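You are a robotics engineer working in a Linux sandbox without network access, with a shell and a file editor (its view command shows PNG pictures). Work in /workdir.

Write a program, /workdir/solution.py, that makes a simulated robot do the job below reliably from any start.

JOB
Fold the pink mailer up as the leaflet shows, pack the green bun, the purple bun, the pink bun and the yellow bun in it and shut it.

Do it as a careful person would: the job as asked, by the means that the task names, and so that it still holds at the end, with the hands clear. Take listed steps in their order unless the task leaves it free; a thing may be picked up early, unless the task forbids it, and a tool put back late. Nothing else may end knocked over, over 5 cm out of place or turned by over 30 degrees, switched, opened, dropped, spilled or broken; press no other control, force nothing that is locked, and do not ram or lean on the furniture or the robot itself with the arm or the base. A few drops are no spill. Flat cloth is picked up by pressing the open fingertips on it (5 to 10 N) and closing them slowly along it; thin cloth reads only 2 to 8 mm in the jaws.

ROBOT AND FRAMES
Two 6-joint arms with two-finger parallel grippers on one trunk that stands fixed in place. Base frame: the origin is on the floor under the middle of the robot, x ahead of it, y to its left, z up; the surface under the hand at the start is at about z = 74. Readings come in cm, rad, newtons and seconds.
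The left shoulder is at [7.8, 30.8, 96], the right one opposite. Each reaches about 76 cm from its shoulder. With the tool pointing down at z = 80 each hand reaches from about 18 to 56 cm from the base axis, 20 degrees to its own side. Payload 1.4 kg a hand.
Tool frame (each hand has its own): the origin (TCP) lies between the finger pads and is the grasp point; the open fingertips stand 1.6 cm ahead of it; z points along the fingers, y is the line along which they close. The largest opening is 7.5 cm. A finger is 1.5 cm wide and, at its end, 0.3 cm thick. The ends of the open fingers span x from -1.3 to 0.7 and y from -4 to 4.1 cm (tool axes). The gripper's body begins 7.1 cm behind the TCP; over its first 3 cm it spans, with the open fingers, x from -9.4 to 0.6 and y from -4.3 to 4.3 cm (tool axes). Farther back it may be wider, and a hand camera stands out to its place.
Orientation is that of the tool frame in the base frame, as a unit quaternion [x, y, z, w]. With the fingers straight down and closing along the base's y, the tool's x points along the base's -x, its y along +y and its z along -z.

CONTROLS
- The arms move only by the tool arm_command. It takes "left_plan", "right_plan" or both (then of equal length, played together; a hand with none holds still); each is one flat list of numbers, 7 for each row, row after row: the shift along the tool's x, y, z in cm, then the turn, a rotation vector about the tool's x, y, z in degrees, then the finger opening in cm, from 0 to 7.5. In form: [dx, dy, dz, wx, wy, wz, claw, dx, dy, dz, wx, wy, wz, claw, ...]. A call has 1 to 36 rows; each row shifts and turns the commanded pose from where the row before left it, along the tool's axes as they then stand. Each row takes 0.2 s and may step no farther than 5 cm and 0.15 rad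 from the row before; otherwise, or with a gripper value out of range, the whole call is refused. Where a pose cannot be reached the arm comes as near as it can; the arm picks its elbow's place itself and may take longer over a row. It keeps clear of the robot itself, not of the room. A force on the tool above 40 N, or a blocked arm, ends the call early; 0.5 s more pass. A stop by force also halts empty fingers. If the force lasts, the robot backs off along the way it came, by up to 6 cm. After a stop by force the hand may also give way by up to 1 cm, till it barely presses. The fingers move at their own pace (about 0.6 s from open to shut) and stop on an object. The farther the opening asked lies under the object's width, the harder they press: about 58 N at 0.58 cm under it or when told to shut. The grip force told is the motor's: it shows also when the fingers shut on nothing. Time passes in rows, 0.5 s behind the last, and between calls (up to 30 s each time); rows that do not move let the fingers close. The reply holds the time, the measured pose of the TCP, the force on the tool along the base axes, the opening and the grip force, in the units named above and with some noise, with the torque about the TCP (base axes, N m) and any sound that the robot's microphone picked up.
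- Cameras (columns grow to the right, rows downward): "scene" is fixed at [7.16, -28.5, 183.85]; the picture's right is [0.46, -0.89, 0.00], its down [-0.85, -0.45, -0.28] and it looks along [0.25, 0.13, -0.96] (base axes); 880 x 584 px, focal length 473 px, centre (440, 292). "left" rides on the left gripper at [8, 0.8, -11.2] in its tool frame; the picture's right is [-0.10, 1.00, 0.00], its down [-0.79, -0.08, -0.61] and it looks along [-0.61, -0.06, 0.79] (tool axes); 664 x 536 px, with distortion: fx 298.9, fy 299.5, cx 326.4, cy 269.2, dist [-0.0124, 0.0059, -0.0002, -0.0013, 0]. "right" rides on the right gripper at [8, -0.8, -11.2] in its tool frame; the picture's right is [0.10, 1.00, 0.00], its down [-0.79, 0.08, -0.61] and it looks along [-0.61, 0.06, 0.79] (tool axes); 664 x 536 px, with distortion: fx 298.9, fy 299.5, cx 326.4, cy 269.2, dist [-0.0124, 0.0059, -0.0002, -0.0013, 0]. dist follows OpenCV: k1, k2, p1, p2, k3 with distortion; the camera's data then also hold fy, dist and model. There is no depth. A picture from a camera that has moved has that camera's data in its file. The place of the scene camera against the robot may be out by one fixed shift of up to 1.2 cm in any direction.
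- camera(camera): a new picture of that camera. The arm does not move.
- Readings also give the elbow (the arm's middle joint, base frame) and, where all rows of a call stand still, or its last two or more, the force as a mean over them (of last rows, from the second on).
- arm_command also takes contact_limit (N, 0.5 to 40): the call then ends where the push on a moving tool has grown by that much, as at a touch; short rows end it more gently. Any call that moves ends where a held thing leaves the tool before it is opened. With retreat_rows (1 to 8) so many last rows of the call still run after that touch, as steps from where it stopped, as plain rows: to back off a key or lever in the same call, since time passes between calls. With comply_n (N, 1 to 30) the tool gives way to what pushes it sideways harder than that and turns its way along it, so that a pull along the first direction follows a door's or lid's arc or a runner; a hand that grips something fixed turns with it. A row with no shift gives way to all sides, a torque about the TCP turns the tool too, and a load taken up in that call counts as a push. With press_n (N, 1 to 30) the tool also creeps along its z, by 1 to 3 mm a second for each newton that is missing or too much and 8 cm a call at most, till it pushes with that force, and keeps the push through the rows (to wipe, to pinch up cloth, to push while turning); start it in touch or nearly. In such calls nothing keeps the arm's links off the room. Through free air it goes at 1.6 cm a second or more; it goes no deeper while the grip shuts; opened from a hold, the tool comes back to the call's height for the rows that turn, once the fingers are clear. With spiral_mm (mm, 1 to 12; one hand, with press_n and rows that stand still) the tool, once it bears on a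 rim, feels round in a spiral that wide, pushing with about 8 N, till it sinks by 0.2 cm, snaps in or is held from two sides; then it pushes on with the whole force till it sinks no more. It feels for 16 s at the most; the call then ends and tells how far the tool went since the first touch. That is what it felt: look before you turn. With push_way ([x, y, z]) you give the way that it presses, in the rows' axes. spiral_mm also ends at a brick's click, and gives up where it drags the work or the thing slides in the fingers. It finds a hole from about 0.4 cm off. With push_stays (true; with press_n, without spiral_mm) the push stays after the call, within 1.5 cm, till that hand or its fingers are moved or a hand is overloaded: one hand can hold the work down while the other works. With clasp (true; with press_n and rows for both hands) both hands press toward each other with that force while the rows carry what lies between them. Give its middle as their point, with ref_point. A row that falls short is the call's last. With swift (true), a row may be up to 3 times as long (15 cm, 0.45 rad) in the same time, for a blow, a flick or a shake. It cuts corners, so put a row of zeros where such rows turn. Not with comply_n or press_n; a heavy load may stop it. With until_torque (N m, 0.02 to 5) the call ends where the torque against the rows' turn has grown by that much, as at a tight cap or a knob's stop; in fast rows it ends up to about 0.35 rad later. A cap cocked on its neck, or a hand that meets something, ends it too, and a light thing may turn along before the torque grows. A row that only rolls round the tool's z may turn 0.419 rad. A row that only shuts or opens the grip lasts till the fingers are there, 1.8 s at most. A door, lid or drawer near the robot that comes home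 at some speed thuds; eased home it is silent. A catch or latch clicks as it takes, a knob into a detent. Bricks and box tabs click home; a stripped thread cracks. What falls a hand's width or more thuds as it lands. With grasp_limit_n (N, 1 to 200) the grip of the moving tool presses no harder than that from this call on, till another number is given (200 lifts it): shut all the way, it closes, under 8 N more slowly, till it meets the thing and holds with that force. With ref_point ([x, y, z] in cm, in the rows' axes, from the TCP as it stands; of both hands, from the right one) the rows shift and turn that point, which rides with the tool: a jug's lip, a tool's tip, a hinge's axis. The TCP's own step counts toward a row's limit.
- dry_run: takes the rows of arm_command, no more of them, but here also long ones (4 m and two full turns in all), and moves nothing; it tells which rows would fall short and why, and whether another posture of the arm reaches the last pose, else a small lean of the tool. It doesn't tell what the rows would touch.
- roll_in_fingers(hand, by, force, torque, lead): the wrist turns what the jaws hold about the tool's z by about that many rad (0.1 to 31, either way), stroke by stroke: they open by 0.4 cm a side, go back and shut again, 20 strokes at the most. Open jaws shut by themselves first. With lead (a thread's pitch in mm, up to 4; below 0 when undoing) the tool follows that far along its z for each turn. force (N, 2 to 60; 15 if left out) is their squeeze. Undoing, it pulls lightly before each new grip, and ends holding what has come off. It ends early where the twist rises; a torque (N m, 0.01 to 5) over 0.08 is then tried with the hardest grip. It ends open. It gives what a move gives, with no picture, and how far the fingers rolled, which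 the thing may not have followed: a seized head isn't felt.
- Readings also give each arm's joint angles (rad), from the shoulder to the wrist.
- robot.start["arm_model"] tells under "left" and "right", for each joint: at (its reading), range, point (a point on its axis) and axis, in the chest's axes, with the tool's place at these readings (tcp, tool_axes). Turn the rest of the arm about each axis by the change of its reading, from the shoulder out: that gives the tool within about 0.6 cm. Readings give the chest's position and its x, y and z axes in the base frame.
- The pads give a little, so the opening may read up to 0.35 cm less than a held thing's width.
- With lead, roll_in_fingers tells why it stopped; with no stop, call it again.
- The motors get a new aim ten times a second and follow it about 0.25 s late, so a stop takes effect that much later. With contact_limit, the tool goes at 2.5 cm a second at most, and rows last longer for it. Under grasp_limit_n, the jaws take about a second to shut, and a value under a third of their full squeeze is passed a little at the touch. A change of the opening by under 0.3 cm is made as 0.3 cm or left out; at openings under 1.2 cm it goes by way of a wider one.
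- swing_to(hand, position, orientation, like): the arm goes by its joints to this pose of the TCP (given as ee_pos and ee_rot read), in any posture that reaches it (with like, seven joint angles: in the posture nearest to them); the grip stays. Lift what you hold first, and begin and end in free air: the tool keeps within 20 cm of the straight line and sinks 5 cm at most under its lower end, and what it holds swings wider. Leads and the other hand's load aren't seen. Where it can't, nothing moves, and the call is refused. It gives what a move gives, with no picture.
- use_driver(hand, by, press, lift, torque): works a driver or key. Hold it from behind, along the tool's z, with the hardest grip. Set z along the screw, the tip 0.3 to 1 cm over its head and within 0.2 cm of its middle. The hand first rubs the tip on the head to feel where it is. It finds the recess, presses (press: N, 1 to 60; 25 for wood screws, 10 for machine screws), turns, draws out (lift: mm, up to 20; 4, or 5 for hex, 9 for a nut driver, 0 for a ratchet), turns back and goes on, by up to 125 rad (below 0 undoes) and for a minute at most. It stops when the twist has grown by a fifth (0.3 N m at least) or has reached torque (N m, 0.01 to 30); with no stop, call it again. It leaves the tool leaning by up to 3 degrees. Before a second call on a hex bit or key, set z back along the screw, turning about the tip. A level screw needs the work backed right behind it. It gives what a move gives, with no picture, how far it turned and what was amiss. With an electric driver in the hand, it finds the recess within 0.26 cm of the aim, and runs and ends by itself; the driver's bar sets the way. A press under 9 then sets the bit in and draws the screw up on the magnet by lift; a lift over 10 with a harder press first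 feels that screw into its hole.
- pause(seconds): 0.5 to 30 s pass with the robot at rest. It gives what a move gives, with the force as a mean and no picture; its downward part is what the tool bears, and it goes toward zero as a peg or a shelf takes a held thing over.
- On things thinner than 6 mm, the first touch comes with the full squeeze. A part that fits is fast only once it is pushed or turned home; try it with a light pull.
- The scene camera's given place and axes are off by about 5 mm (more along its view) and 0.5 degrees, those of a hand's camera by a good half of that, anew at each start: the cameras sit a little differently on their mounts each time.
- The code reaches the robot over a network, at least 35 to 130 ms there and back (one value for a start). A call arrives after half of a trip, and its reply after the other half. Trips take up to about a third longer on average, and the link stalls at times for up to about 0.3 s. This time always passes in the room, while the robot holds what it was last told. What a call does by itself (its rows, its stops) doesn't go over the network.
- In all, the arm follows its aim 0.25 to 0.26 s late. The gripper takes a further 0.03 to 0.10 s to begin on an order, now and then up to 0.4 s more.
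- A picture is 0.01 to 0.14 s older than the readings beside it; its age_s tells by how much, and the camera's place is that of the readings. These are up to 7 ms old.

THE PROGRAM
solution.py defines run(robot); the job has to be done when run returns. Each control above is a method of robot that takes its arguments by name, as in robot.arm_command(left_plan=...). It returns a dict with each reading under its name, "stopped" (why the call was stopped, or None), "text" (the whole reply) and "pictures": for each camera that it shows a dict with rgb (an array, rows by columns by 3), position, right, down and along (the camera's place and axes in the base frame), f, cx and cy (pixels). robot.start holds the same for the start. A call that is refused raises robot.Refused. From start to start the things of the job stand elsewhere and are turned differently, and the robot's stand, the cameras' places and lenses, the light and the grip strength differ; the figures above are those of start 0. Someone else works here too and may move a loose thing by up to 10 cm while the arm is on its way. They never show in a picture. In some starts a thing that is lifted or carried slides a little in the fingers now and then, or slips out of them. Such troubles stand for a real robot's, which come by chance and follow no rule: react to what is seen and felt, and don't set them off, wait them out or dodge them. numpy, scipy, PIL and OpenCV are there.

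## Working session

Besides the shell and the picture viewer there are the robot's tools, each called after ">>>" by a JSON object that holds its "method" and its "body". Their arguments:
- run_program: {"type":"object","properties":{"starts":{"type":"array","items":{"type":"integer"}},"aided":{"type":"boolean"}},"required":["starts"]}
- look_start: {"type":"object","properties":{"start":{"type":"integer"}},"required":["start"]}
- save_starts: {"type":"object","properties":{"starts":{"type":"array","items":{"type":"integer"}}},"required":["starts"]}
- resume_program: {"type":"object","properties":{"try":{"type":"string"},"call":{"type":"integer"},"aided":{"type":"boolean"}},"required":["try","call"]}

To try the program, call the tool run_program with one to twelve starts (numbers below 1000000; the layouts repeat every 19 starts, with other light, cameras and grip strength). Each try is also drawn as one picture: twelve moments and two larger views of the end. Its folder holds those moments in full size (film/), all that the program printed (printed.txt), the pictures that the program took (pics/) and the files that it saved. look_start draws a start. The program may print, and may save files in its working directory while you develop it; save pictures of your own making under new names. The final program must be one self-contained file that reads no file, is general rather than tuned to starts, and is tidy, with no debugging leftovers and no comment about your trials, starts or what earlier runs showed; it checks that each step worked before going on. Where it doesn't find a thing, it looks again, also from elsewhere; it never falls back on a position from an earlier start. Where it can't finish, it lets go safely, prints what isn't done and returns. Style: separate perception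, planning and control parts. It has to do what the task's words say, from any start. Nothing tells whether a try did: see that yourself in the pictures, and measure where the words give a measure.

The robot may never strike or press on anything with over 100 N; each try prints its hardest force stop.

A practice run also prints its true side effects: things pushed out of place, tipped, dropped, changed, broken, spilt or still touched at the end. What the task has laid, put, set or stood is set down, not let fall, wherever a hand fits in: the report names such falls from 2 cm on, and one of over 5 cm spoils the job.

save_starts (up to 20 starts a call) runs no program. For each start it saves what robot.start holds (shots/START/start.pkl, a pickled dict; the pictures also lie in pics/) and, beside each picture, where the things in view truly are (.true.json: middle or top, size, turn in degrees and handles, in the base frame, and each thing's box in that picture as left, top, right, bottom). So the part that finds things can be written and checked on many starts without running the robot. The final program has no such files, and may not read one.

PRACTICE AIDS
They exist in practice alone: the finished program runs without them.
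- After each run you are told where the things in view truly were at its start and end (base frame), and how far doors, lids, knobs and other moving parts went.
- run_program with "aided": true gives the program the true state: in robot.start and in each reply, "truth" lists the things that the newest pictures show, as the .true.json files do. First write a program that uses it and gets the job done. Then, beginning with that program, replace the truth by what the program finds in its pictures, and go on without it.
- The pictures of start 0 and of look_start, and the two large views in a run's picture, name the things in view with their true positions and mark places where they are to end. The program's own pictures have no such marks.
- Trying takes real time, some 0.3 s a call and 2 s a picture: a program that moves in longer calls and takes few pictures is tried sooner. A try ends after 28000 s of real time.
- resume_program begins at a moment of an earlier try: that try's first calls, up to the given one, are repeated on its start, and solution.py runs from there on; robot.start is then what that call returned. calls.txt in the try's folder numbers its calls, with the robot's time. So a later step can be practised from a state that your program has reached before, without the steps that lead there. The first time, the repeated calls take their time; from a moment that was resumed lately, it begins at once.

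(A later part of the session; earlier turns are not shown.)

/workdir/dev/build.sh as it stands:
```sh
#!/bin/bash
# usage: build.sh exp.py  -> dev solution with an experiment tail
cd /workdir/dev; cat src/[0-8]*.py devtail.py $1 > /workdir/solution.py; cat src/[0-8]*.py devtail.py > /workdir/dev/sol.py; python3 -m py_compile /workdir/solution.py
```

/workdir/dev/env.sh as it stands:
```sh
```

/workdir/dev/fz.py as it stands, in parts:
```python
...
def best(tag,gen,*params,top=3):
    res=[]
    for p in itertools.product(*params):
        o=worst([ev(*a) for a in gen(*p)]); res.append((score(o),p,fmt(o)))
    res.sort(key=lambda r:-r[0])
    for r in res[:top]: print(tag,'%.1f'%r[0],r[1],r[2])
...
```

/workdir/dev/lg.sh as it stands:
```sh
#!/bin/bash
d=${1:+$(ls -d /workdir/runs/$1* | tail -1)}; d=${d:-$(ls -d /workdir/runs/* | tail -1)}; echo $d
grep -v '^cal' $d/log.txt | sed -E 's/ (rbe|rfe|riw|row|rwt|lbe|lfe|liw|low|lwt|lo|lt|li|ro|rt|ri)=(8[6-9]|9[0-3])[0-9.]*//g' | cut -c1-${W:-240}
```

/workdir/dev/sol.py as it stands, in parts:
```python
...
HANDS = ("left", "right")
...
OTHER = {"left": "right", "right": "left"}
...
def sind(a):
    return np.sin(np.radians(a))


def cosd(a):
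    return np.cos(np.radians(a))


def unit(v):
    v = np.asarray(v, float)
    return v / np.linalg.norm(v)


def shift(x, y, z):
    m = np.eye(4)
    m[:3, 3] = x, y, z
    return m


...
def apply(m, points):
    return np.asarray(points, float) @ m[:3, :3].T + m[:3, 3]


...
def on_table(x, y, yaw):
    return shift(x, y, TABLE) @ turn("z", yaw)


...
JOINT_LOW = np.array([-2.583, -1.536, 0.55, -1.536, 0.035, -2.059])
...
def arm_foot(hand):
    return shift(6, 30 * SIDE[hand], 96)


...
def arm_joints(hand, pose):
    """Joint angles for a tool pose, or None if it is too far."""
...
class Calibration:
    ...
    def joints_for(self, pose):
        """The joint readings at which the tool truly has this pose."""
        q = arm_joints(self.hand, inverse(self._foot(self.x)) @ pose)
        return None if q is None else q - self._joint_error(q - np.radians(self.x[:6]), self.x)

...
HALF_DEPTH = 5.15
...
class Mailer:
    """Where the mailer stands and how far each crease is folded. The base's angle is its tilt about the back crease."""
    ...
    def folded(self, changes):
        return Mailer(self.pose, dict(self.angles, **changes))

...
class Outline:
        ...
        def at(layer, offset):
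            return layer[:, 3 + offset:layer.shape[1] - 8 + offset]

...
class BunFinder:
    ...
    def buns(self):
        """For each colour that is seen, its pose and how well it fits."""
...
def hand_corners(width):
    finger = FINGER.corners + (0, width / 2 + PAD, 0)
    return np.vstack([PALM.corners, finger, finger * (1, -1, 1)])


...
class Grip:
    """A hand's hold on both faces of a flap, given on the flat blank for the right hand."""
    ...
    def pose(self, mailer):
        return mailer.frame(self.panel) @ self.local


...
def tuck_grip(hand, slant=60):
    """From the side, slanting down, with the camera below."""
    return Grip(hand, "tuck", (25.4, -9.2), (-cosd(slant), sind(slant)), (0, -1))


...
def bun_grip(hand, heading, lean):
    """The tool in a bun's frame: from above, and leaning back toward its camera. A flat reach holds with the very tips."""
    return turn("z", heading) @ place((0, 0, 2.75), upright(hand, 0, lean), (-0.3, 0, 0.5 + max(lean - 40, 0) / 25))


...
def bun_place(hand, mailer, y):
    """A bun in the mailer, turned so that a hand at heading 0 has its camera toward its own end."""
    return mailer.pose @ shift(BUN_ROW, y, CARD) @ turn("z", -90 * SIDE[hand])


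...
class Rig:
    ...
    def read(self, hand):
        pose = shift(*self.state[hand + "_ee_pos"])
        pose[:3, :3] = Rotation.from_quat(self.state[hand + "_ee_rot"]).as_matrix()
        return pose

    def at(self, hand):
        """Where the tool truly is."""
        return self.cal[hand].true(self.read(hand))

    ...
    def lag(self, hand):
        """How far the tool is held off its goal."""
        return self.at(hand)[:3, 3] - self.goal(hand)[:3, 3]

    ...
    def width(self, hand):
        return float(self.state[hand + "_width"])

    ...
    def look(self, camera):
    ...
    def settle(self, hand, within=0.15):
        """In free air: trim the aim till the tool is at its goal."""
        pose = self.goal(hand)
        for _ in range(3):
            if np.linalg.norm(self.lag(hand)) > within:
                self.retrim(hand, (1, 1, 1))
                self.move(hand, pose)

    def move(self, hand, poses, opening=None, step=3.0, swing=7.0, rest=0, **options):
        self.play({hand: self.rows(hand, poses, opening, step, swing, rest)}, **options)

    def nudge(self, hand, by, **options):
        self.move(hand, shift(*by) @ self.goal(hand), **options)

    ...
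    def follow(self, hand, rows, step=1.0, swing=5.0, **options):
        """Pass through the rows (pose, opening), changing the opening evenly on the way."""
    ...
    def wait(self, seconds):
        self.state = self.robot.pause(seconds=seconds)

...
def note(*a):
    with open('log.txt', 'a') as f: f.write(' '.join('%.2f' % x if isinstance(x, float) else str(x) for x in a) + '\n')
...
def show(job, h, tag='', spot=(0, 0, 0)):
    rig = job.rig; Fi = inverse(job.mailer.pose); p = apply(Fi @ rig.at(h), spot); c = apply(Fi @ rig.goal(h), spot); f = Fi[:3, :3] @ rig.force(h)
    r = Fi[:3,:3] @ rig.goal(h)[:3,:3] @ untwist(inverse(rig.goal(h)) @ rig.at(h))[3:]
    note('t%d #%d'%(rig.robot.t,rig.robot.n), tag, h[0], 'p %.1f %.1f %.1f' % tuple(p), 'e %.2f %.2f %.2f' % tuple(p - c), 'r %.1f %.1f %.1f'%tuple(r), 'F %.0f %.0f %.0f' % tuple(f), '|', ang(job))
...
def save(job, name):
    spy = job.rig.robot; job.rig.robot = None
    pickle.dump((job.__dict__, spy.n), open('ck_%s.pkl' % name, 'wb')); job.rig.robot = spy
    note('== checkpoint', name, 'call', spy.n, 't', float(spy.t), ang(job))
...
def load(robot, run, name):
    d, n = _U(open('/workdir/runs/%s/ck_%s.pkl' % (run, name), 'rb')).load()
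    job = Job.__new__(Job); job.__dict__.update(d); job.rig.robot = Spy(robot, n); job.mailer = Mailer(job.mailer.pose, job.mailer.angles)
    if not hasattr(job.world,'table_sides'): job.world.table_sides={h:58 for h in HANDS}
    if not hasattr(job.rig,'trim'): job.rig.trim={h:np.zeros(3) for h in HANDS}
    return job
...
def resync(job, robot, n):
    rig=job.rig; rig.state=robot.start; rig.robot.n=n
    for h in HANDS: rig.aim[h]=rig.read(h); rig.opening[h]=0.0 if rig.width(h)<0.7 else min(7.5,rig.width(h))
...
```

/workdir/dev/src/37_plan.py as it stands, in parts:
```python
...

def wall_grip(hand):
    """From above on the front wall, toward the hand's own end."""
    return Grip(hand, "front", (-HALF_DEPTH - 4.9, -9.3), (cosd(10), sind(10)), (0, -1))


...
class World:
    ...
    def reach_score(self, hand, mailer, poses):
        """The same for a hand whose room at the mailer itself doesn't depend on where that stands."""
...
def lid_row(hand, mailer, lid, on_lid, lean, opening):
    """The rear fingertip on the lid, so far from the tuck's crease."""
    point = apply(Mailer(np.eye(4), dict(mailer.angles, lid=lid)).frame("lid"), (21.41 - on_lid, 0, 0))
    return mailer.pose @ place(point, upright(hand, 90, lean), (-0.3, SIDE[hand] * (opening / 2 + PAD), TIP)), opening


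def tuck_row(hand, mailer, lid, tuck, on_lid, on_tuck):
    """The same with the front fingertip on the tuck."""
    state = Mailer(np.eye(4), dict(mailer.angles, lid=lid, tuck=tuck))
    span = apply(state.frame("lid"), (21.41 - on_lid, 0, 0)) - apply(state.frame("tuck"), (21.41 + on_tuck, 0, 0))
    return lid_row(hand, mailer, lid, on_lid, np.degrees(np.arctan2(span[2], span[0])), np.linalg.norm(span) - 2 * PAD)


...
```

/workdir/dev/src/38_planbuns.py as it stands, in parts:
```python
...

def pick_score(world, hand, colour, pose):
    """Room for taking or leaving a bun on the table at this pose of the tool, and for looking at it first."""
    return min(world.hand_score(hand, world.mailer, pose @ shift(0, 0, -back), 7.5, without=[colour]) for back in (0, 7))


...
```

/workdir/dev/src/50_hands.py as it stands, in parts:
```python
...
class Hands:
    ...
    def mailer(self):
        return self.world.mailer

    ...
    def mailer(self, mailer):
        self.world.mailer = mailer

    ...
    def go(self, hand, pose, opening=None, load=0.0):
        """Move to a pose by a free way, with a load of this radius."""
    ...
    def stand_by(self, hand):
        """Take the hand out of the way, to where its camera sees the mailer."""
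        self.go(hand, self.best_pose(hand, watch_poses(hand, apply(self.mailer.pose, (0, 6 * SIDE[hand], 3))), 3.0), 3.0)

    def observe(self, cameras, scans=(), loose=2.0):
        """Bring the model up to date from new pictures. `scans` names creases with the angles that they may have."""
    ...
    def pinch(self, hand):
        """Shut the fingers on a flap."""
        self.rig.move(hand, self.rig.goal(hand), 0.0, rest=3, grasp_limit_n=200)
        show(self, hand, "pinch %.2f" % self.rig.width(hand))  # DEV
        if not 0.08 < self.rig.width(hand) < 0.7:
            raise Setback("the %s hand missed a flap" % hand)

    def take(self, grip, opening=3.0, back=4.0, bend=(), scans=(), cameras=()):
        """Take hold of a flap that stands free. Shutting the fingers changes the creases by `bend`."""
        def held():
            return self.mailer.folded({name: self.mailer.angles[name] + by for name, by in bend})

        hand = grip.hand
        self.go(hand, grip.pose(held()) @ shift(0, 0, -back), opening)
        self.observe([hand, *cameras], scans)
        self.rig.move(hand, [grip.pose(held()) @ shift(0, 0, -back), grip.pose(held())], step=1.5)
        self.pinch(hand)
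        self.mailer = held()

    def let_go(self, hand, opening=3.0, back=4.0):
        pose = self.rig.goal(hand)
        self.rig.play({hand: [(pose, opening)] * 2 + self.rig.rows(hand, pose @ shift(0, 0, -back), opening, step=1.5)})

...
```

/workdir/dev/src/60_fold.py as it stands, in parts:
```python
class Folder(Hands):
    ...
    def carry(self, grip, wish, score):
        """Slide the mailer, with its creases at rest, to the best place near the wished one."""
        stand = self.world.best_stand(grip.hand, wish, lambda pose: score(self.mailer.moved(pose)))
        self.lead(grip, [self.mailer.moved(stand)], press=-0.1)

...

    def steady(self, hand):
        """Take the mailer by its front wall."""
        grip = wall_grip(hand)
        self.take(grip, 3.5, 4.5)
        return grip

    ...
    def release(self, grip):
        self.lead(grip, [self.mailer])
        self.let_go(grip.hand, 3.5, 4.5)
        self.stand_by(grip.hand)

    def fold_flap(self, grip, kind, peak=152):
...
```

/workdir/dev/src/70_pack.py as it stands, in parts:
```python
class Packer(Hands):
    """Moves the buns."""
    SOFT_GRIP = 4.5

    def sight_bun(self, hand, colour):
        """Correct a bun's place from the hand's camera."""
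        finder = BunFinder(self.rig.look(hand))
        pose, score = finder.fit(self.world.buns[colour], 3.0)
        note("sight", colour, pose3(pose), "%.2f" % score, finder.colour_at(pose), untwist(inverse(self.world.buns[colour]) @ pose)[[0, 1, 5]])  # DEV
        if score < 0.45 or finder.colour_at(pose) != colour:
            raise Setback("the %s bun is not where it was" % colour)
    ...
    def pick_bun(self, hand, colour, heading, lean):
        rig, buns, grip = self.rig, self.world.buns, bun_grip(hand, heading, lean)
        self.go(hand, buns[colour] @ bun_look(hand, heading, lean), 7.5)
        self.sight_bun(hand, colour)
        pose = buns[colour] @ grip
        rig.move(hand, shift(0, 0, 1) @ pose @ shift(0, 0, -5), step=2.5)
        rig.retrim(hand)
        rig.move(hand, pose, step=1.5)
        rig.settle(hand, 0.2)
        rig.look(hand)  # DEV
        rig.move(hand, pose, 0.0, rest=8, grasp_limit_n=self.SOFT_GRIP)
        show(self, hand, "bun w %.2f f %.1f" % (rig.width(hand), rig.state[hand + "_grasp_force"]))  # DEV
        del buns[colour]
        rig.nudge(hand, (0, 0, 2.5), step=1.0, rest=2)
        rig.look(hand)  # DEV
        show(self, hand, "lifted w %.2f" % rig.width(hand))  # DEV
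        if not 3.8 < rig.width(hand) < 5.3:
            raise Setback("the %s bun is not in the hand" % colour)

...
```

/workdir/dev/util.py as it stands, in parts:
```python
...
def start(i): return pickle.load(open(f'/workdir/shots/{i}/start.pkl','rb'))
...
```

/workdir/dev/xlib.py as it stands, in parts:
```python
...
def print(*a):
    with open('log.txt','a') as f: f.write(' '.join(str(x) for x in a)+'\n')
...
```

View /workdir/pics/m.png

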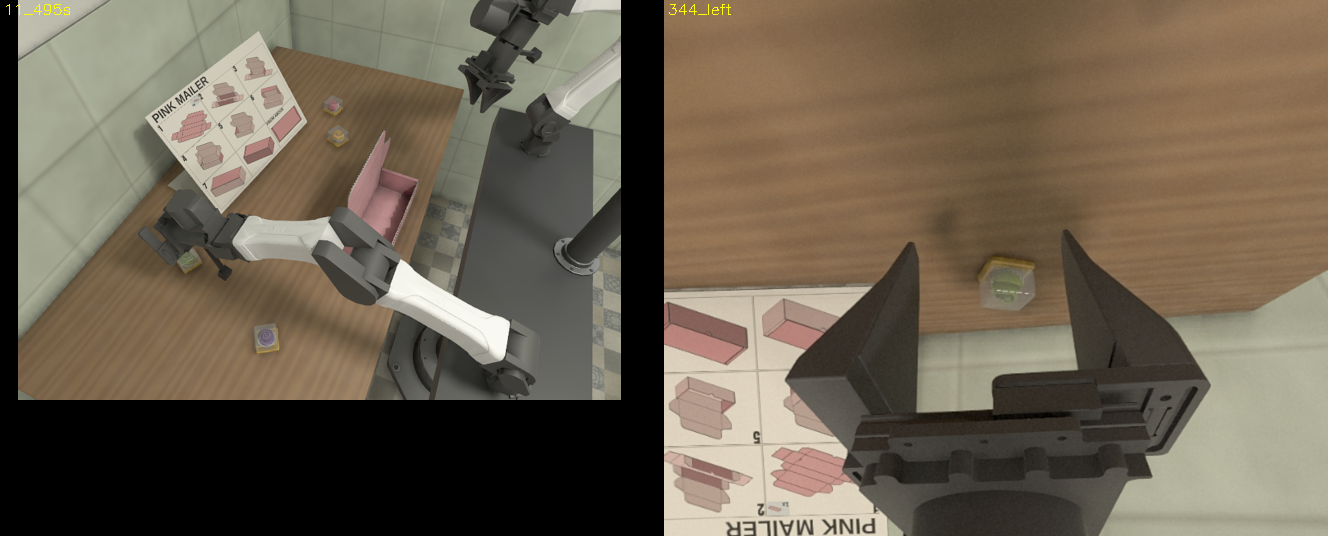

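```bash
cd /workdir/dev; . env.sh; cp x1.py x_pack.py; cat > x1.py <<'E'
@guarded
def run(robot):
    job=load(robot,'045_start10','tray'); rig=job.rig; resync(job,robot,286); h='left'
    note(robot.start['text'])
    p=rig.at(h); note(p, apply(p,hand_corners(7.5))[:,2].min())
    note(arm_joints(h,rig.read(h)))
    rig.move(h,shift(0,0,0.5)@p,7.5,holding=False); note(rig.state['text']); note(rig.lag(h))
E
./build.sh x1.py
```

```text
(no output)
```

>>> {"method": "resume_program", "body": {"try": "051_start10", "call": 286}}

```text
start 10: the program ran to its end; ended at 495 s after 1 calls; force stops 0; side effects: none; picture: runs/052_start10/film.png
truly, at the start (base frame, cm): pink mailer middle [41.0, 1.7, 74.1], turned -106.0 degrees; green bun middle [75.7, 27.8, 76.0], turned 62.0 degrees; pink mailer inside top [41.4, 1.6, 74.3], turned -106.0 degrees; purple bun middle [49.6, 37.4, 76.0], turned -148.0 degrees; pink bun middle [64.3, -37.5, 76.0], turned -14.0 degrees; yellow bun middle [57.8, -24.8, 76.0], turned -115.0 degrees; pink mailer right front ear middle [29.1, -10.2, 74.1], turned to -0.0 degrees (shut 90.0, open 0.0); pink mailer right outer wall middle [36.6, -13.7, 74.1], turned to -0.0 degrees (shut 90.0, open 0.0); pink mailer right wall top middle [35.6, -17.0, 74.1], turned to -0.0 degrees (shut 90.0, open 0.0); pink mailer right inner wall middle [34.7, -20.3, 74.1], turned to -0.0 degrees (shut 90.0, open 0.0); pink mailer front wall middle [33.1, 4.0, 74.1], turned to 0.0 degrees (shut 90.0, open 0.0); pink mailer left front ear middle [37.3, 18.1, 74.1], turned to -0.0 degrees (shut 90.0, open 0.0); pink mailer right back ear middle [44.8, -14.7, 74.1], turned to 0.0 degrees (shut 90.0, open 0.0); pink mailer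 left outer wall middle [45.5, 17.1, 74.1], turned to -0.0 degrees (shut 90.0, open 0.0); pink mailer back wall middle [49.0, -0.6, 74.1], turned to -0.0 degrees (shut 90.0, open 0.0); pink mailer left wall top middle [46.4, 20.4, 74.1], turned to -0.0 degrees (shut 90.0, open 0.0)
truly, at the end (base frame, cm): pink mailer middle [36.6, -0.3, 74.1], turned -92.0 degrees; green bun middle [75.7, 27.8, 76.0], turned 62.0 degrees; pink mailer inside top [37.0, -0.3, 74.3], turned -92.0 degrees; purple bun middle [49.6, 37.4, 76.0], turned -148.0 degrees; pink bun middle [64.3, -37.5, 76.0], turned -14.0 degrees; yellow bun middle [57.8, -24.8, 76.0], turned -115.0 degrees; pink mailer right lid wing middle [41.2, -14.5, 85.4], turned to 1.3 degrees (shut 90.0, open 0.0); pink mailer right wall top middle [36.0, -12.8, 80.4], turned to 90.7 degrees (shut 90.0, open 0.0); pink mailer right outer wall middle [36.0, -13.1, 77.3], turned to 89.6 degrees (shut 90.0, open 0.0); pink mailer right inner wall middle [36.1, -12.4, 77.4], turned to 88.6 degrees (shut 90.0, open 0.0); pink mailer tuck flap middle [41.9, -0.5, 93.2], turned to -0.1 degrees (shut 90.0, open 0.0); pink mailer lid middle [41.8, -0.5, 85.4], turned to 0.3 degrees (shut 90.0, open 0.0); pink mailer front wall middle [31.4, 0.0, 77.3], turned to 89.3 degrees (shut 90.0, open 0.0); mailer leaflet middle [82.3, -9.3, 87.3], turned -99.0 degrees; pink mailer back wall middle [41.8, -0.5, 77.3], turned to 89.4 degrees (shut 90.0, open 0.0); pink mailer left lid wing middle [42.4, 13.5, 85.4], turned to 0.3 degrees (shut 90.0, open 0.0)
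truly, parts that move: pink mailer right front ear turns from 90 (shut) to 0 (open) degrees: -0 at the start, -0 to -0 on the way, -0 at the end; pink mailer right outer wall turns from 90 (shut) to 0 (open) degrees: -0 at the start, -0 to 89.6 on the way, 89.6 at the end; pink mailer right wall top turns from 90 (shut) to 0 (open) degrees: -0 at the start, -0 to 90.7 on the way, 90.7 at the end; pink mailer right inner wall turns from 90 (shut) to 0 (open) degrees: -0 at the start, -0 to 88.6 on the way, 88.6 at the end; pink mailer front wall turns from 90 (shut) to 0 (open) degrees: 0 at the start, 0 to 89.3 on the way, 89.3 at the end; pink mailer left front ear turns from 90 (shut) to 0 (open) degrees: -0 at the start, -0 to -0 on the way, -0 at the end; pink mailer right back ear turns from 90 (shut) to 0 (open) degrees: 0 at the start, 0 to 0 on the way, 0 at the end; pink mailer left outer wall turns from 90 (shut) to 0 (open) degrees: -0 at the start, -0 to 89.6 on the way, 89.6 at the end
```

```bash
W=300 /workdir/dev/lg.sh | grep -v ^right
```

```text
/workdir/runs/052_start10
t: 493.4
left_ee_pos: [75.52, 27.78, 74.39]
left_ee_rot: [0.002, 0.897, -0.05, 0.438]
left_ft_force: [2.4, 0.6, -1.2]
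left_wrist_torque: [-0.03, -0.06, -0.01]
left_width: 7.51
left_grasp_force: 0.0
left_joint angles: [0.009, 1.552, 0.0, 0.419, 0.26, 1.487, 0.045]
left_elbow: [34.4, 29.7, 96.5]
left joints allow a turn about the tool's z of: [2.094, -1.92]
chest position: [-0.0, -0.0, 96.0]
chest axes: [[1.0, 0.0, 0.0], [0.0, 1.0, 0.0], [0.0, 0.0, 1.0]]
[[-0.55  0.08  0.83 73.5 ]
 [ 0.03  1.   -0.07 28.11]
 [-0.83 -0.01 -0.55 76.15]
 [ 0.    0.    0.    1.  ]] 74.39
[0.01 1.55 0.42 0.26 1.49 0.05]
  !! call 287 ['stopped in row 1 (left hand): the arm was blocked; the commanded pose is now the measured one']
Traceback (most recent call last):
  File "solution.py", line 2016, in run
    try: f(robot)
         ~^^^^^^^
  File "solution.py", line 2057, in run
    rig.move(h,shift(0,0,0.5)@p,7.5,holding=False); note(rig.state['text']); note(rig.lag(h))
    ~~~~~~~~^^^^^^^^^^^^^^^^^^^^^^^^^^^^^^^^^^^^^^
  File "solution.py", line 1456, in move
    self.play({hand: self.rows(hand, poses, opening, step, swing, rest)}, **options)
    ~~~~~~~~~^^^^^^^^^^^^^^^^^^^^^^^^^^^^^^^^^^^^^^^^^^^^^^^^^^^^^^^^^^^^^^^^^^^^^^^
  File "solution.py", line 1439, in play
    raise Setback("the arm was stopped: %s" % self.state["stopped"])
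solmod.Setback: the arm was stopped: stopped in row 1 (left hand): the arm was blocked; the commanded pose is now the measured one
```

```bash
cd /workdir/dev; . env.sh; cp x_pack.py x1.py; python3 - <<'E'
p='src/38_planbuns.py'; s=open(p).read()
s=s.replace('''def pick_score(''','''def within_reach(world, hand, pose):
    """The pose, drawn toward the shoulder if the elbow would be all but straight."""
    inward = unit((arm_foot(hand)[:3, 3] - pose[:3, 3]) * (1, 1, 0))
    for by in np.arange(0, 2.1, 0.25):
        q = world.cal[hand].joints_for(shift(*by * inward) @ pose)
        if q is not None and q[2] > JOINT_LOW[2] + 0.08:
            break
    return shift(*by * inward) @ pose


def pick_score(''')
open(p,'w').write(s)
p='src/70_pack.py'; s=open(p).read()
s=s.replace("        pose = buns[colour] @ grip\n","        pose = within_reach(self.world, hand, buns[colour] @ grip)\n")
s=s.replace("        rig.nudge(hand, (0, 0, 2.5), step=1.0, rest=2)\n","        rig.move(hand, shift(0, 0, 2.5) @ pose @ shift(0, 0, -max(lean - 30, 0) / 25), step=1.0, rest=2)\n")
open(p,'w').write(s)
E
./build.sh x1.py
```

```text
(no output)
```

>>> {"method": "resume_program", "body": {"try": "045_start10", "call": 267, "aided": true}}

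```text
start 10: the program ran to its end; ended at 656 s after 151 calls; force stops 0; side effects: none; picture: runs/053_start10/film.png
truly, at the start (base frame, cm): pink mailer middle [41.0, 1.7, 74.1], turned -106.0 degrees; green bun middle [75.7, 27.8, 76.0], turned 62.0 degrees; pink mailer inside top [41.4, 1.6, 74.3], turned -106.0 degrees; purple bun middle [49.6, 37.4, 76.0], turned -148.0 degrees; pink bun middle [64.3, -37.5, 76.0], turned -14.0 degrees; yellow bun middle [57.8, -24.8, 76.0], turned -115.0 degrees; pink mailer right front ear middle [29.1, -10.2, 74.1], turned to -0.0 degrees (shut 90.0, open 0.0); pink mailer right outer wall middle [36.6, -13.7, 74.1], turned to -0.0 degrees (shut 90.0, open 0.0); pink mailer right wall top middle [35.6, -17.0, 74.1], turned to -0.0 degrees (shut 90.0, open 0.0); pink mailer right inner wall middle [34.7, -20.3, 74.1], turned to -0.0 degrees (shut 90.0, open 0.0); pink mailer front wall middle [33.1, 4.0, 74.1], turned to 0.0 degrees (shut 90.0, open 0.0); pink mailer left front ear middle [37.3, 18.1, 74.1], turned to -0.0 degrees (shut 90.0, open 0.0); pink mailer right back ear middle [44.8, -14.7, 74.1], turned to 0.0 degrees (shut 90.0, open 0.0); pink mailer left outer wall middle [45.5, 17.1, 74.1], turned to -0.0 degrees (shut 90.0, open 0.0); pink mailer back wall middle [49.0, -0.6, 74.1], turned to -0.0 degrees (shut 90.0, open 0.0); pink mailer left wall top middle [46.4, 20.4, 74.1], turned to -0.0 degrees (shut 90.0, open 0.0)
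truly, at the end (base frame, cm): pink mailer middle [36.0, 2.6, 74.1], turned -96.0 degrees; green bun middle [37.7, 10.4, 76.3], turned 83.0 degrees; pink mailer inside top [36.4, 2.6, 74.3], turned -96.0 degrees; purple bun middle [36.6, 4.6, 76.3], turned 174.0 degrees; pink bun middle [34.9, -0.3, 76.3], turned -6.0 degrees; yellow bun middle [33.9, -6.0, 76.3], turned -5.0 degrees; pink mailer right lid wing middle [39.9, -11.9, 85.4], turned to 1.2 degrees (shut 90.0, open 0.0); pink mailer left wall top middle [37.3, 15.0, 80.5], turned to 87.6 degrees (shut 90.0, open 0.0); pink mailer left lid wing middle [42.9, 15.9, 85.4], turned to 0.3 degrees (shut 90.0, open 0.0); pink mailer right wall top middle [34.7, -9.9, 80.5], turned to 86.9 degrees (shut 90.0, open 0.0); pink mailer tuck flap middle [39.7, 2.2, 92.4], turned to 47.4 degrees (shut 90.0, open 0.0); pink mailer left outer wall middle [37.4, 15.4, 77.3], turned to 89.6 degrees (shut 90.0, open 0.0); pink mailer left inner wall middle [37.3, 14.7, 77.4], turned to 91.7 degrees (shut 90.0, open 0.0); pink mailer right outer wall middle [34.6, -10.2, 77.3], turned to 89.6 degrees (shut 90.0, open 0.0); pink mailer right inner wall middle [34.7, -9.5, 77.4], turned to 92.4 degrees (shut 90.0, open 0.0); pink mailer front wall middle [30.8, 3.2, 77.3], turned to 89.1 degrees (shut 90.0, open 0.0)
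truly, parts that move: pink mailer right front ear turns from 90 (shut) to 0 (open) degrees: -0 at the start, -0 to 89.4 on the way, 89.4 at the end; pink mailer right outer wall turns from 90 (shut) to 0 (open) degrees: -0 at the start, -0 to 89.6 on the way, 89.6 at the end; pink mailer right wall top turns from 90 (shut) to 0 (open) degrees: -0 at the start, -0 to 90.7 on the way, 86.9 at the end; pink mailer right inner wall turns from 90 (shut) to 0 (open) degrees: -0 at the start, -0 to 92.4 on the way, 92.4 at the end; pink mailer front wall turns from 90 (shut) to 0 (open) degrees: 0 at the start, 0 to 89.3 on the way, 89.1 at the end; pink mailer left front ear turns from 90 (shut) to 0 (open) degrees: -0 at the start, -0 to 89.4 on the way, 89.4 at the end; pink mailer right back ear turns from 90 (shut) to 0 (open) degrees: 0 at the start, 0 to 89.4 on the way, 89.4 at the end; pink mailer left outer wall turns from 90 (shut) to 0 (open) degrees: -0 at the start, -0 to 89.6 on the way, 89.6 at the end
```

```bash
W=170 /workdir/dev/lg.sh | tail -n +15
```

```text
pick green 0.16 24 58
siding green 0.84 50.00 49.00 0.0
sight green 75.11 28.00 -28.0 0.86 green [0.86 0.54 0.  ]
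t497 #289 bun w 5.20 f 4.3 l p 37.1 30.3 3.3 e 0.12 -0.03 0.11 r -0.7 0.4 -0.4 F 1 0 -1 | (36.1 -0.3 -3) bw=89.3 fw=89.2 rlw=1.3
t499 #291 lifted w 5.20 l p 36.0 30.4 6.2 e -0.00 0.03 -0.04 r -0.7 0.5 -0.1 F 1 0 -1 | (36.1 -0.3 -3) bw=89.3 fw=89.2 rlw=1.3
t506 #298 set w 5.20 l p 11.5 49.7 3.0 e 0.07 -0.06 0.09 r -0.8 0.2 -0.1 F -1 1 1 | (36.1 -0.3 -3) bw=89.3 fw=89.2 rlw=1.3
    green bun [52.8, 48.1, 76.0] in box [14.14 49.21  2.  ] yaw -12 tilt 0
    purple bun [49.6, 37.4, 76.0] in box [11.51 38.35  2.  ] yaw 35 tilt 0
    pink bun [64.3, -37.5, 76.0] in box [ 30.11 -35.67   2.  ] yaw -11 tilt 0
    yellow bun [57.8, -24.8, 76.0] in box [ 22.95 -23.33   2.  ] yaw -22 tilt 0
pick pink 0.88 0 30
siding pink 0.91 50.00 -49.00 0.0
sight pink 63.22 -37.36 -17.0 0.82 pink [ 0.51 -0.25 -4.  ]
t520 #307 bun w 4.79 f 6.5 r p 30.3 -35.5 2.9 e 0.01 -0.06 -0.17 r -0.2 0.4 0.2 F -1 0 0 | (36.1 -0.3 -3) bw=89.3 rlw=1.3
t522 #309 lifted w 4.79 r p 30.2 -35.5 5.1 e -0.08 0.02 -0.46 r -0.2 0.6 0.4 F 0 -0 -1 | (36.1 -0.3 -3) bw=89.3 rlw=1.3
t526 #314 set w 4.79 r p 17.7 -48.1 2.8 e -0.07 -0.12 0.02 r -0.5 0.6 0.2 F 0 1 0 | (36.1 -0.3 -3) rlw=1.3
    green bun [52.8, 48.1, 76.0] in box [14.14 49.21  2.  ] yaw -12 tilt 0
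    purple bun [49.6, 37.4, 76.0] in box [11.51 38.35  2.  ] yaw 35 tilt 0
    pink bun [51.2, -49.2, 76.0] in box [ 17.64 -48.04   2.  ] yaw 5 tilt 0
    yellow bun [57.8, -24.8, 76.0] in box [ 22.95 -23.33   2.  ] yaw -22 tilt 0
pick green 0.98 -90 0
sight green 51.78 48.62 -15.0 0.86 green [  1.78  -0.38 -15.  ]
t541 #323 bun w 4.79 f 6.1 l p 14.4 49.7 3.2 e -0.03 -0.12 -0.08 r -0.9 -0.0 2.4 F 0 0 0 | (36.1 -0.3 -3) rlw=1.3
t543 #325 lifted w 4.79 l p 14.4 49.7 5.3 e -0.05 -0.18 -0.45 r -0.9 0.2 2.3 F 0 0 -1 | (36.1 -0.3 -3) rlw=1.3
  !! call 329 ['the left forearm leant on something, up to 22 N']
  !! call 330 ['the left forearm leant on something, up to 10 N']
  !! call 331 ['the left forearm leant on something, up to 8 N']
  !! call 332 ['the left forearm leant on something, up to 7 N']
  !! call 333 ['the left forearm leant on something, up to 6 N']
  !! call 334 ['the left forearm leant on something, up to 6 N']
t554 #335 set w 4.79 l p -0.2 8.6 3.6 e 0.24 0.19 0.25 r -3.1 -4.4 -0.5 F 2 -2 7 | (36.0 0.5 -2 tilt4) bw=84.1 fw=89.0 l=-10.3 tf=83.6
  !! call 336 ['the left forearm leant on something, up to 7 N']
  !! call 337 ['the left forearm leant on something, up to 6 N']
t558 #338 left it l p -2.2 9.9 9.9 e -1.77 1.48 -0.66 r -0.5 -0.1 -0.4 F -0 -1 -0 | (34.3 1.0 -1 tilt1) bw=88.7 fw=89.0 l=-2.2 tf=42.5
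    green bun [34.8, 8.7, 76.4] in box [0.37 7.71 2.4 ] yaw -2 tilt 1
    purple bun [49.6, 37.4, 76.0] in box [14.66 36.66  2.  ] yaw 33 tilt 0
    pink bun [51.2, -49.2, 76.0] in box [ 17.77 -49.9    2.  ] yaw 3 tilt 0
    yellow bun [57.8, -24.8, 76.0] in box [ 23.95 -25.39   2.  ] yaw -24 tilt 0
pick purple 0.98 -90 0
sight purple 48.29 37.85 32.0 0.86 purple [0.21 0.21 0.  ]
t569 #345 bun w 4.79 f 4.7 l p 11.4 38.8 3.0 e 0.01 -0.05 -0.25 r -0.7 -0.1 -0.5 F -0 -0 0 | (35.2 1.4 -4) bw=89.0 fw=89.1 l=-1.5 rlw=1.2 tf=41.0
t571 #347 lifted w 4.79 l p 11.2 38.9 5.3 e -0.19 0.03 -0.46 r -0.7 0.2 -0.4 F 0 0 -1 | (35.2 1.4 -4) bw=89.0 fw=89.1 l=-1.5 rlw=1.2 tf=41.0
  !! call 355 ['the left forearm leant on something, up to 4 N']
t583 #358 set w 4.79 l p -0.4 3.1 3.8 e -0.00 0.10 0.42 r -1.6 -1.1 -0.5 F -1 -2 4 | (35.8 2.3 -4 tilt4) bw=86.9 fw=89.3 l=-3.4 rlw=1.2 tf=85.1
  !! call 359 ['the left forearm leant on something, up to 6 N']
  !! call 360 ['the left forearm leant on something, up to 4 N']
t586 #361 left it l p -0.9 3.6 10.3 e -0.48 0.55 -0.29 r -0.5 0.1 -0.4 F -1 -0 -1 | (35.8 2.5 -5) bw=88.5 fw=89.0 l=-2.1 tf=43.1
    green bun [37.1, 10.2, 76.3] in box [0.62 7.78 2.3 ] yaw -2 tilt 0
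    purple bun [35.7, 2.7, 76.3] in box [-0.12  0.19  2.3 ] yaw 1 tilt 0
    pink bun [51.2, -49.2, 76.0] in box [ 19.85 -50.16   2.  ] yaw 7 tilt 0
    yellow bun [57.8, -24.8, 76.0] in box [ 24.3  -25.28   2.  ] yaw -20 tilt 0
best pose left 0 1.50
t589 #365 see lrs 34.08 2.56 -4.7 moved [-0.61  2.55 -1.38] share 0.57/458 f=92 b=89 t=11 lw=-4 rw=3 | (35.8 2.5 -5) bw=88.9 fw=89.1 l=-1.4 rlw=1.2 tf=41.4
pick pink 0.98 90 0
sight pink 49.91 -49.11 0.0 0.70 pink [-0.09 -0.11  0.  ]
t603 #374 bun w 4.79 f 6.2 r p 20.0 -50.6 3.2 e -0.03 -0.07 -0.06 r -0.3 0.3 0.2 F 1 -0 1 | (35.8 2.5 -5) bw=88.9 fw=89.1 l=-1.4 rlw=1.2 tf=41.4
t604 #376 lifted w 4.79 r p 20.0 -50.6 5.4 e -0.10 -0.10 -0.34 r -0.2 0.4 0.1 F 1 -0 -1 | (35.8 2.5 -5) bw=88.9 fw=89.1 l=-1.4 rlw=1.2 tf=41.4
  !! call 380 ['the right forearm leant on something, up to 5 N']
  !! call 381 ['the right forearm leant on something, up to 4 N']
  !! call 382 ['the right forearm leant on something, up to 4 N']
  !! call 385 ['the right forearm leant on something, up to 4 N']
t616 #386 set w 4.79 r p -0.1 -2.9 3.6 e 0.28 0.12 0.25 r 0.3 -1.1 0.4 F 3 0 8 | (36.7 2.9 -5) bw=86.5 fw=88.4 l=-4.4 rlw=1.2 tf=87.7
  !! call 387 ['the right forearm leant on something, up to 4 N']
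  !! call 388 ['the right forearm leant on something, up to 4 N']
t619 #389 left it r p -0.5 -3.3 10.0 e -0.09 -0.30 -0.59 r -0.7 0.2 0.2 F -0 -0 -1 | (36.6 2.8 -5) bw=89.0 fw=89.1 l=-1.4 rlw=1.2 tf=50.5
    green bun [38.1, 10.5, 76.3] in box [0.82 7.8  2.3 ] yaw -1 tilt 0
    purple bun [37.0, 4.8, 76.3] in box [0.22 2.03 2.3 ] yaw 0 tilt 0
    pink bun [35.3, -0.1, 76.3] in box [-1.04 -3.    2.3 ] yaw 0 tilt 0
    yellow bun [57.8, -24.8, 76.0] in box [ 23.52 -25.65   2.  ] yaw -20 tilt 0
pick yellow 0.96 0 10
sight yellow 56.57 -24.55 -26.5 0.87 yellow [ 0.36 -0.06 -2.  ]
t633 #397 bun w 4.79 f 5.5 r p 24.4 -25.1 3.2 e 0.12 -0.04 -0.02 r -0.2 0.3 0.2 F -1 -0 0 | (36.7 2.8 -4) fw=89.1 rlw=1.2 tf=46.1
t635 #399 lifted w 4.79 r p 24.2 -25.1 5.1 e -0.07 -0.04 -0.54 r -0.3 0.7 0.3 F -0 -0 -1 | (36.7 2.8 -4) fw=89.1 rlw=1.2 tf=46.1
t650 #411 set w 4.79 r p -0.3 -8.4 3.6 e 0.08 0.16 0.34 r 0.6 -2.3 0.8 F 4 1 12 | (36.7 2.9 -5) bw=88.1 fw=87.0 l=-2.5 rlw=1.2 tf=69.8
  !! call 412 ['the right forearm leant on something, up to 4 N']
t653 #414 left it r p -1.2 -10.3 9.9 e -0.82 -0.59 -0.51 r -0.7 0.6 0.1 F 1 1 0 | (36.0 2.6 -6) bw=89.0 fw=89.1 l=-1.4 rlw=1.2 tf=50.2
    green bun [37.7, 10.4, 76.3] in box [0.88 7.93 2.3 ] yaw -1 tilt 0
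    purple bun [36.6, 4.6, 76.3] in box [0.39 2.05 2.3 ] yaw 0 tilt 0
    pink bun [34.9, -0.3, 76.3] in box [-0.79 -3.    2.3 ] yaw 0 tilt 0
    yellow bun [33.9, -6.0, 76.3] in box [-1.19 -8.77  2.3 ] yaw 1 tilt 0
best pose right 0 1.50
t656 #418 see lrs 34.40 2.73 -6.2 moved [ 0.31  0.19 -1.48] share 0.61/708 f=93 b=89 l=-3 t=18 | (36.0 2.6 -6) fw=89.1 rlw=1.2 tf=47.4
== checkpoint packed call 418 t 656.00 (36.0 2.6 -6) fw=89.1 rlw=1.2 tf=47.4
```

```bash
cd /workdir/dev; . env.sh; cat > /tmp/f3.py <<'E'
from fz import *
TRAY={'front':89,'back':89}
for s in HANDS: TRAY.update({s+' front ear':90,s+' back ear':90,s+' outer':90,s+' top':90,s+' inner':90})
def gen(x,y,yaw,lean):
    m=Mailer(on_table(x,y,yaw),TRAY); h='left'; o=[]
    for Y in (8.15,2.0):
        for up in (0,7.5): o.append((h,m,shift(0,0,up)@bun_place(h,m,Y)@bun_grip(h,0,lean),0.0))
    return o
for lean in (-10,0,10,20,30):
    best('pack',gen,(28,31,34),(-12,-6,0),(0,10,20,30,40),(lean,),top=3)
print()
for yaw in (0,10,20,25,30): best('pack',gen,(28,31,34),(-12,-6,0),(yaw,),(0,10,20,30),top=1)
print('hold+tuck')
W=dict(TRAY,**{'left wing':84,'right wing':84})
def gen2(x,y,yaw,Y,slant,ts):
    m=Mailer(on_table(x,y,yaw),W); g=Grip('right',"front",(-HALF_DEPTH-4.9,-Y),(cosd(slant),sind(slant)),(0,-1)); t=tuck_grip('left',ts); o=[]
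    for a in (0,45,85):
        s=m.folded({'tuck':a}); o+=[('right',s,g.pose(s),0.0),('left',s,t.pose(s),0.0,(g.pose(s),0.0))]
    s=m.folded({'tuck':48}); o+=[('right',s,g.pose(s)@shift(0,0,-4.5),2.5)]
    return o
best('ht',gen2,(34,38,42),(-10,0,10),(-20,-10,0,10),(7.5,9.3),(10,30,45),(60,),top=6)
E
python3 /tmp/f3.py
```

```text
pack 1.6 (31, 0, 40, -10) table 1.8 stand 2.1 hand 1.1 arm 1.9 j4 1.6 cardplate 2.5
pack 1.2 (34, 0, 40, -10) table 1.8 hand 1.1 arm 1.5 j4 1.2
pack 0.8 (28, -6, 30, -10) table 1.8 stand 1.2 hand 1.1 arm 1.8 j4 0.9 cardplate 0.8
pack 1.9 (34, -6, 40, 0) table 1.9 hand 1.4 arm 2.0 j4 1.9
pack 1.6 (34, 0, 40, 0) table 1.9 hand 1.4 arm 1.6 j4 2.8
pack 1.3 (31, -6, 30, 0) table 2.0 hand 1.4 arm 1.3 j4 2.3
pack 1.8 (31, -12, 30, 10) table 1.8 stand 1.9 hand 1.4 arm 1.9
pack 1.8 (34, -12, 40, 10) table 1.8 stand 2.2 hand 1.4 arm 2.2 j3 2.4
pack 1.8 (34, -6, 40, 10) table 1.8 stand 2.2 hand 1.4 arm 2.0
pack 1.5 (34, -12, 30, 20) table 1.7 hand 1.4 arm 1.5
pack 1.1 (34, -12, 40, 20) table 1.7 stand 1.1 hand 1.4 arm 2.2
pack 1.1 (34, -6, 40, 20) table 1.7 stand 1.1 hand 1.4 arm 2.0
pack 1.3 (34, -12, 30, 30) table 1.6 hand 0.8 arm 1.6
pack 1.0 (34, -6, 30, 30) table 1.6 hand 0.8 arm 1.0
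pack 0.9 (28, -12, 20, 30) table 1.6 stand 0.9 hand 0.8 arm 1.1 cardplate 2.4

pack -1.9 (28, -12, 0, 0) table 1.9 hand 1.4 arm -1.9 j4 1.5
pack -0.5 (28, -12, 10, 30) table 1.6 hand 0.8 arm -0.5
pack 0.9 (28, -12, 20, 30) table 1.6 stand 0.9 hand 0.8 arm 1.1 cardplate 2.4
pack 1.3 (31, -12, 25, 30) table 1.6 stand 2.2 hand 0.8 arm 1.4
pack 1.8 (31, -12, 30, 10) table 1.8 stand 1.9 hand 1.4 arm 1.9
hold+tuck
ht 0.7 (38, -10, -20, 9.3, 45, 60) hand 0.4 arm 1.4 j4 0.7
ht 0.7 (38, -10, -20, 7.5, 30, 60) hand 0.8 arm 0.7 j4 0.7
ht 0.7 (38, -10, -20, 7.5, 45, 60) hand 0.7 arm 0.7 j4 0.7
ht 0.6 (42, -10, -10, 9.3, 45, 60) hand 0.4 arm 1.4 j4 0.6
ht 0.4 (38, -10, -20, 9.3, 30, 60) hand 0.8 arm 0.4 j4 0.7
ht 0.2 (42, 0, -10, 7.5, 30, 60) hand 0.8 arm 0.6 j4 0.2
```

```bash
cd /workdir/dev; . env.sh; python3 - <<'E'
p='src/37_plan.py'; s=open(p).read()
s=s.replace('''def wall_grip(hand):
    """From above on the front wall, toward the hand's own end."""
    return Grip(hand, "front", (-HALF_DEPTH - 4.9, -9.3), (cosd(10), sind(10)), (0, -1))''','''def wall_grip(hand, slant=10):
    """From above on the front wall, toward the hand's own end."""
    return Grip(hand, "front", (-HALF_DEPTH - 4.9, -9.3 + max(slant - 20, 0) / 15), (cosd(slant), sind(slant)), (0, -1))''')
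open(p,'w').write(s)
p='src/60_fold.py'; s=open(p).read()
s=s.replace('''    def steady(self, hand):
        """Take the mailer by its front wall."""
        grip = wall_grip(hand)
        self.take(grip, 3.5, 4.5)''','''    def steady(self, hand, slant=10):
        """Take the mailer by its front wall."""
        grip = wall_grip(hand, slant)
        self.take(grip, 2.6, 4.5)''').replace("self.let_go(grip.hand, 3.5, 4.5)","self.let_go(grip.hand, 2.2, 4.5)")
open(p,'w').write(s)
p='src/50_hands.py'; s=open(p).read()
s=s.replace('''grip.pose(held())], step=1.5)
        self.pinch(hand)''','''grip.pose(held())], step=1.5)
        self.rig.settle(hand, 0.25)
        self.pinch(hand)''')
open(p,'w').write(s)
p='src/70_pack.py'; s=open(p).read()
s=s.replace("SOFT_GRIP = 4.5","SOFT_GRIP = 3.5")
open(p,'w').write(s)
E
cat > x1.py <<'E'
@guarded
def run(robot):
    job=load(robot,'053_start10','packed'); rig=job.rig; w=job.world
    job.mailer=job.mailer.folded({'tuck':47,'lid':-1}); w.buns={}
    job.observe([*HANDS,'scene'])
    for h in ('right','left'):
        note([(s,w.reach_score(h,job.mailer,[wall_grip(h,s).pose(job.mailer)])) for s in (10,30,45)])
        g=job.steady(h,45); job.fold_flap(g,'wing',150); job.stand_by(OTHER[h])
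        job.carry(g,(36,0,5),lambda m:w.reach_score(h,m,[g.pose(m)])); job.release(g); job.observe([*HANDS,'scene'])
    save(job,'ready')
    h='right'; m=job.mailer
    def step(tag,rows):
        rig.follow(h,rows); rig.look('left'); show(job,h,tag+' w %.1f'%rig.width(h))
    first=lid_row(h,m,-8,1.5,12,7.5)
    job.go(h,shift(0,0,5)@first[0],7.5); job.observe([h]); m=job.mailer
    step('behind',[lid_row(h,m,-8,1.5,12,7.5)])
    step('lid 18',[lid_row(h,m,a,1.5+a/100,12-a/5,7.5) for a in (5,18)])
    step('lid 30',[lid_row(h,m,a,1.5+a/100,12-a/5,7.5) for a in (30,)])
    step('lid 42',[lid_row(h,m,a,1.5+a/100,12-a/5,7.5) for a in (42,)])
    step('lid 55',[lid_row(h,m,a,1.5+a/100,12-a/5,7.5) for a in (55,)])
    if abs(rig.lag(h)[2])>0.6: return
    step('touch',[tuck_row(h,m,55,45,2.2,3.6)])
    for lid,tuck in ((53,70),(51,95),(50,116),(57,118),(64,116)): step('%d %d'%(lid,tuck),[tuck_row(h,m,lid,tuck,2.4,3.5)])
    step('open',[lid_row(h,m,66,2.4,15,5.5)])
    for a in (75,85,90,93): step('lid %d'%a,[lid_row(h,m,a,2.4,10,5.5)])
    rig.wait(8); rig.nudge(h,(0,0,6),holding=False); job.mailer=m.folded({'lid':90,'tuck':90}); job.stand_by(h); rig.wait(20); job.observe([*HANDS,'scene']); show(job,h,'end')
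E
./build.sh x1.py
```

```text
(no output)
```

>>> {"method": "resume_program", "body": {"try": "053_start10", "call": 418, "aided": true}}

```text
start 10: the program ran to its end; ended at 799 s after 94 calls; force stops 0; side effects: none; picture: runs/054_start10/film.png
truly, at the start (base frame, cm): pink mailer middle [41.0, 1.7, 74.1], turned -106.0 degrees; green bun middle [75.7, 27.8, 76.0], turned 62.0 degrees; pink mailer inside top [41.4, 1.6, 74.3], turned -106.0 degrees; purple bun middle [49.6, 37.4, 76.0], turned -148.0 degrees; pink bun middle [64.3, -37.5, 76.0], turned -14.0 degrees; yellow bun middle [57.8, -24.8, 76.0], turned -115.0 degrees; pink mailer right front ear middle [29.1, -10.2, 74.1], turned to -0.0 degrees (shut 90.0, open 0.0); pink mailer right outer wall middle [36.6, -13.7, 74.1], turned to -0.0 degrees (shut 90.0, open 0.0); pink mailer right wall top middle [35.6, -17.0, 74.1], turned to -0.0 degrees (shut 90.0, open 0.0); pink mailer right inner wall middle [34.7, -20.3, 74.1], turned to -0.0 degrees (shut 90.0, open 0.0); pink mailer front wall middle [33.1, 4.0, 74.1], turned to 0.0 degrees (shut 90.0, open 0.0); pink mailer left front ear middle [37.3, 18.1, 74.1], turned to -0.0 degrees (shut 90.0, open 0.0); pink mailer right back ear middle [44.8, -14.7, 74.1], turned to 0.0 degrees (shut 90.0, open 0.0); pink mailer left outer wall middle [45.5, 17.1, 74.1], turned to -0.0 degrees (shut 90.0, open 0.0); pink mailer back wall middle [49.0, -0.6, 74.1], turned to -0.0 degrees (shut 90.0, open 0.0); pink mailer left wall top middle [46.4, 20.4, 74.1], turned to -0.0 degrees (shut 90.0, open 0.0)
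truly, at the end (base frame, cm): pink mailer middle [28.5, -12.6, 74.1], turned -98.0 degrees; green bun middle [30.6, -4.9, 76.3], turned 81.0 degrees; pink mailer inside top [28.9, -12.6, 74.3], turned -98.0 degrees; purple bun middle [29.4, -10.6, 76.3], turned 173.0 degrees; pink bun middle [27.7, -15.6, 76.3], turned -10.0 degrees; yellow bun middle [26.4, -21.3, 76.3], turned -11.0 degrees; pink mailer right lid wing middle [29.4, -24.8, 85.3], turned to 82.4 degrees (shut 90.0, open 0.0); pink mailer tuck flap middle [31.1, -12.9, 92.4], turned to 41.7 degrees (shut 90.0, open 0.0); pink mailer right wall top middle [26.7, -24.9, 80.5], turned to 86.0 degrees (shut 90.0, open 0.0); pink mailer lid middle [33.4, -13.3, 85.4], turned to 3.9 degrees (shut 90.0, open 0.0); pink mailer right inner wall middle [26.7, -24.6, 77.4], turned to 93.3 degrees (shut 90.0, open 0.0); pink mailer right outer wall middle [26.6, -25.3, 77.3], turned to 89.6 degrees (shut 90.0, open 0.0); pink mailer left lid wing middle [33.9, 0.3, 85.3], turned to 38.2 degrees (shut 90.0, open 0.0); pink mailer left wall top middle [30.3, -0.2, 80.5], turned to 86.8 degrees (shut 90.0, open 0.0); pink mailer front wall middle [23.4, -11.8, 77.3], turned to 90.0 degrees (shut 90.0, open 0.0); pink mailer back wall middle [33.6, -13.3, 77.3], turned to 89.3 degrees (shut 90.0, open 0.0)
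truly, parts that move: pink mailer right front ear turns from 90 (shut) to 0 (open) degrees: -0 at the start, -0 to 89.5 on the way, 89.4 at the end; pink mailer right outer wall turns from 90 (shut) to 0 (open) degrees: -0 at the start, -0 to 89.6 on the way, 89.6 at the end; pink mailer right wall top turns from 90 (shut) to 0 (open) degrees: -0 at the start, -0 to 90.7 on the way, 86 at the end; pink mailer right inner wall turns from 90 (shut) to 0 (open) degrees: -0 at the start, -0 to 93.3 on the way, 93.3 at the end; pink mailer front wall turns from 90 (shut) to 0 (open) degrees: 0 at the start, 0 to 91.2 on the way, 90 at the end; pink mailer left front ear turns from 90 (shut) to 0 (open) degrees: -0 at the start, -0 to 89.5 on the way, 89.4 at the end; pink mailer right back ear turns from 90 (shut) to 0 (open) degrees: 0 at the start, 0 to 89.5 on the way, 89.4 at the end; pink mailer left outer wall turns from 90 (shut) to 0 (open) degrees: -0 at the start, -0 to 89.6 on the way, 89.6 at the end
```

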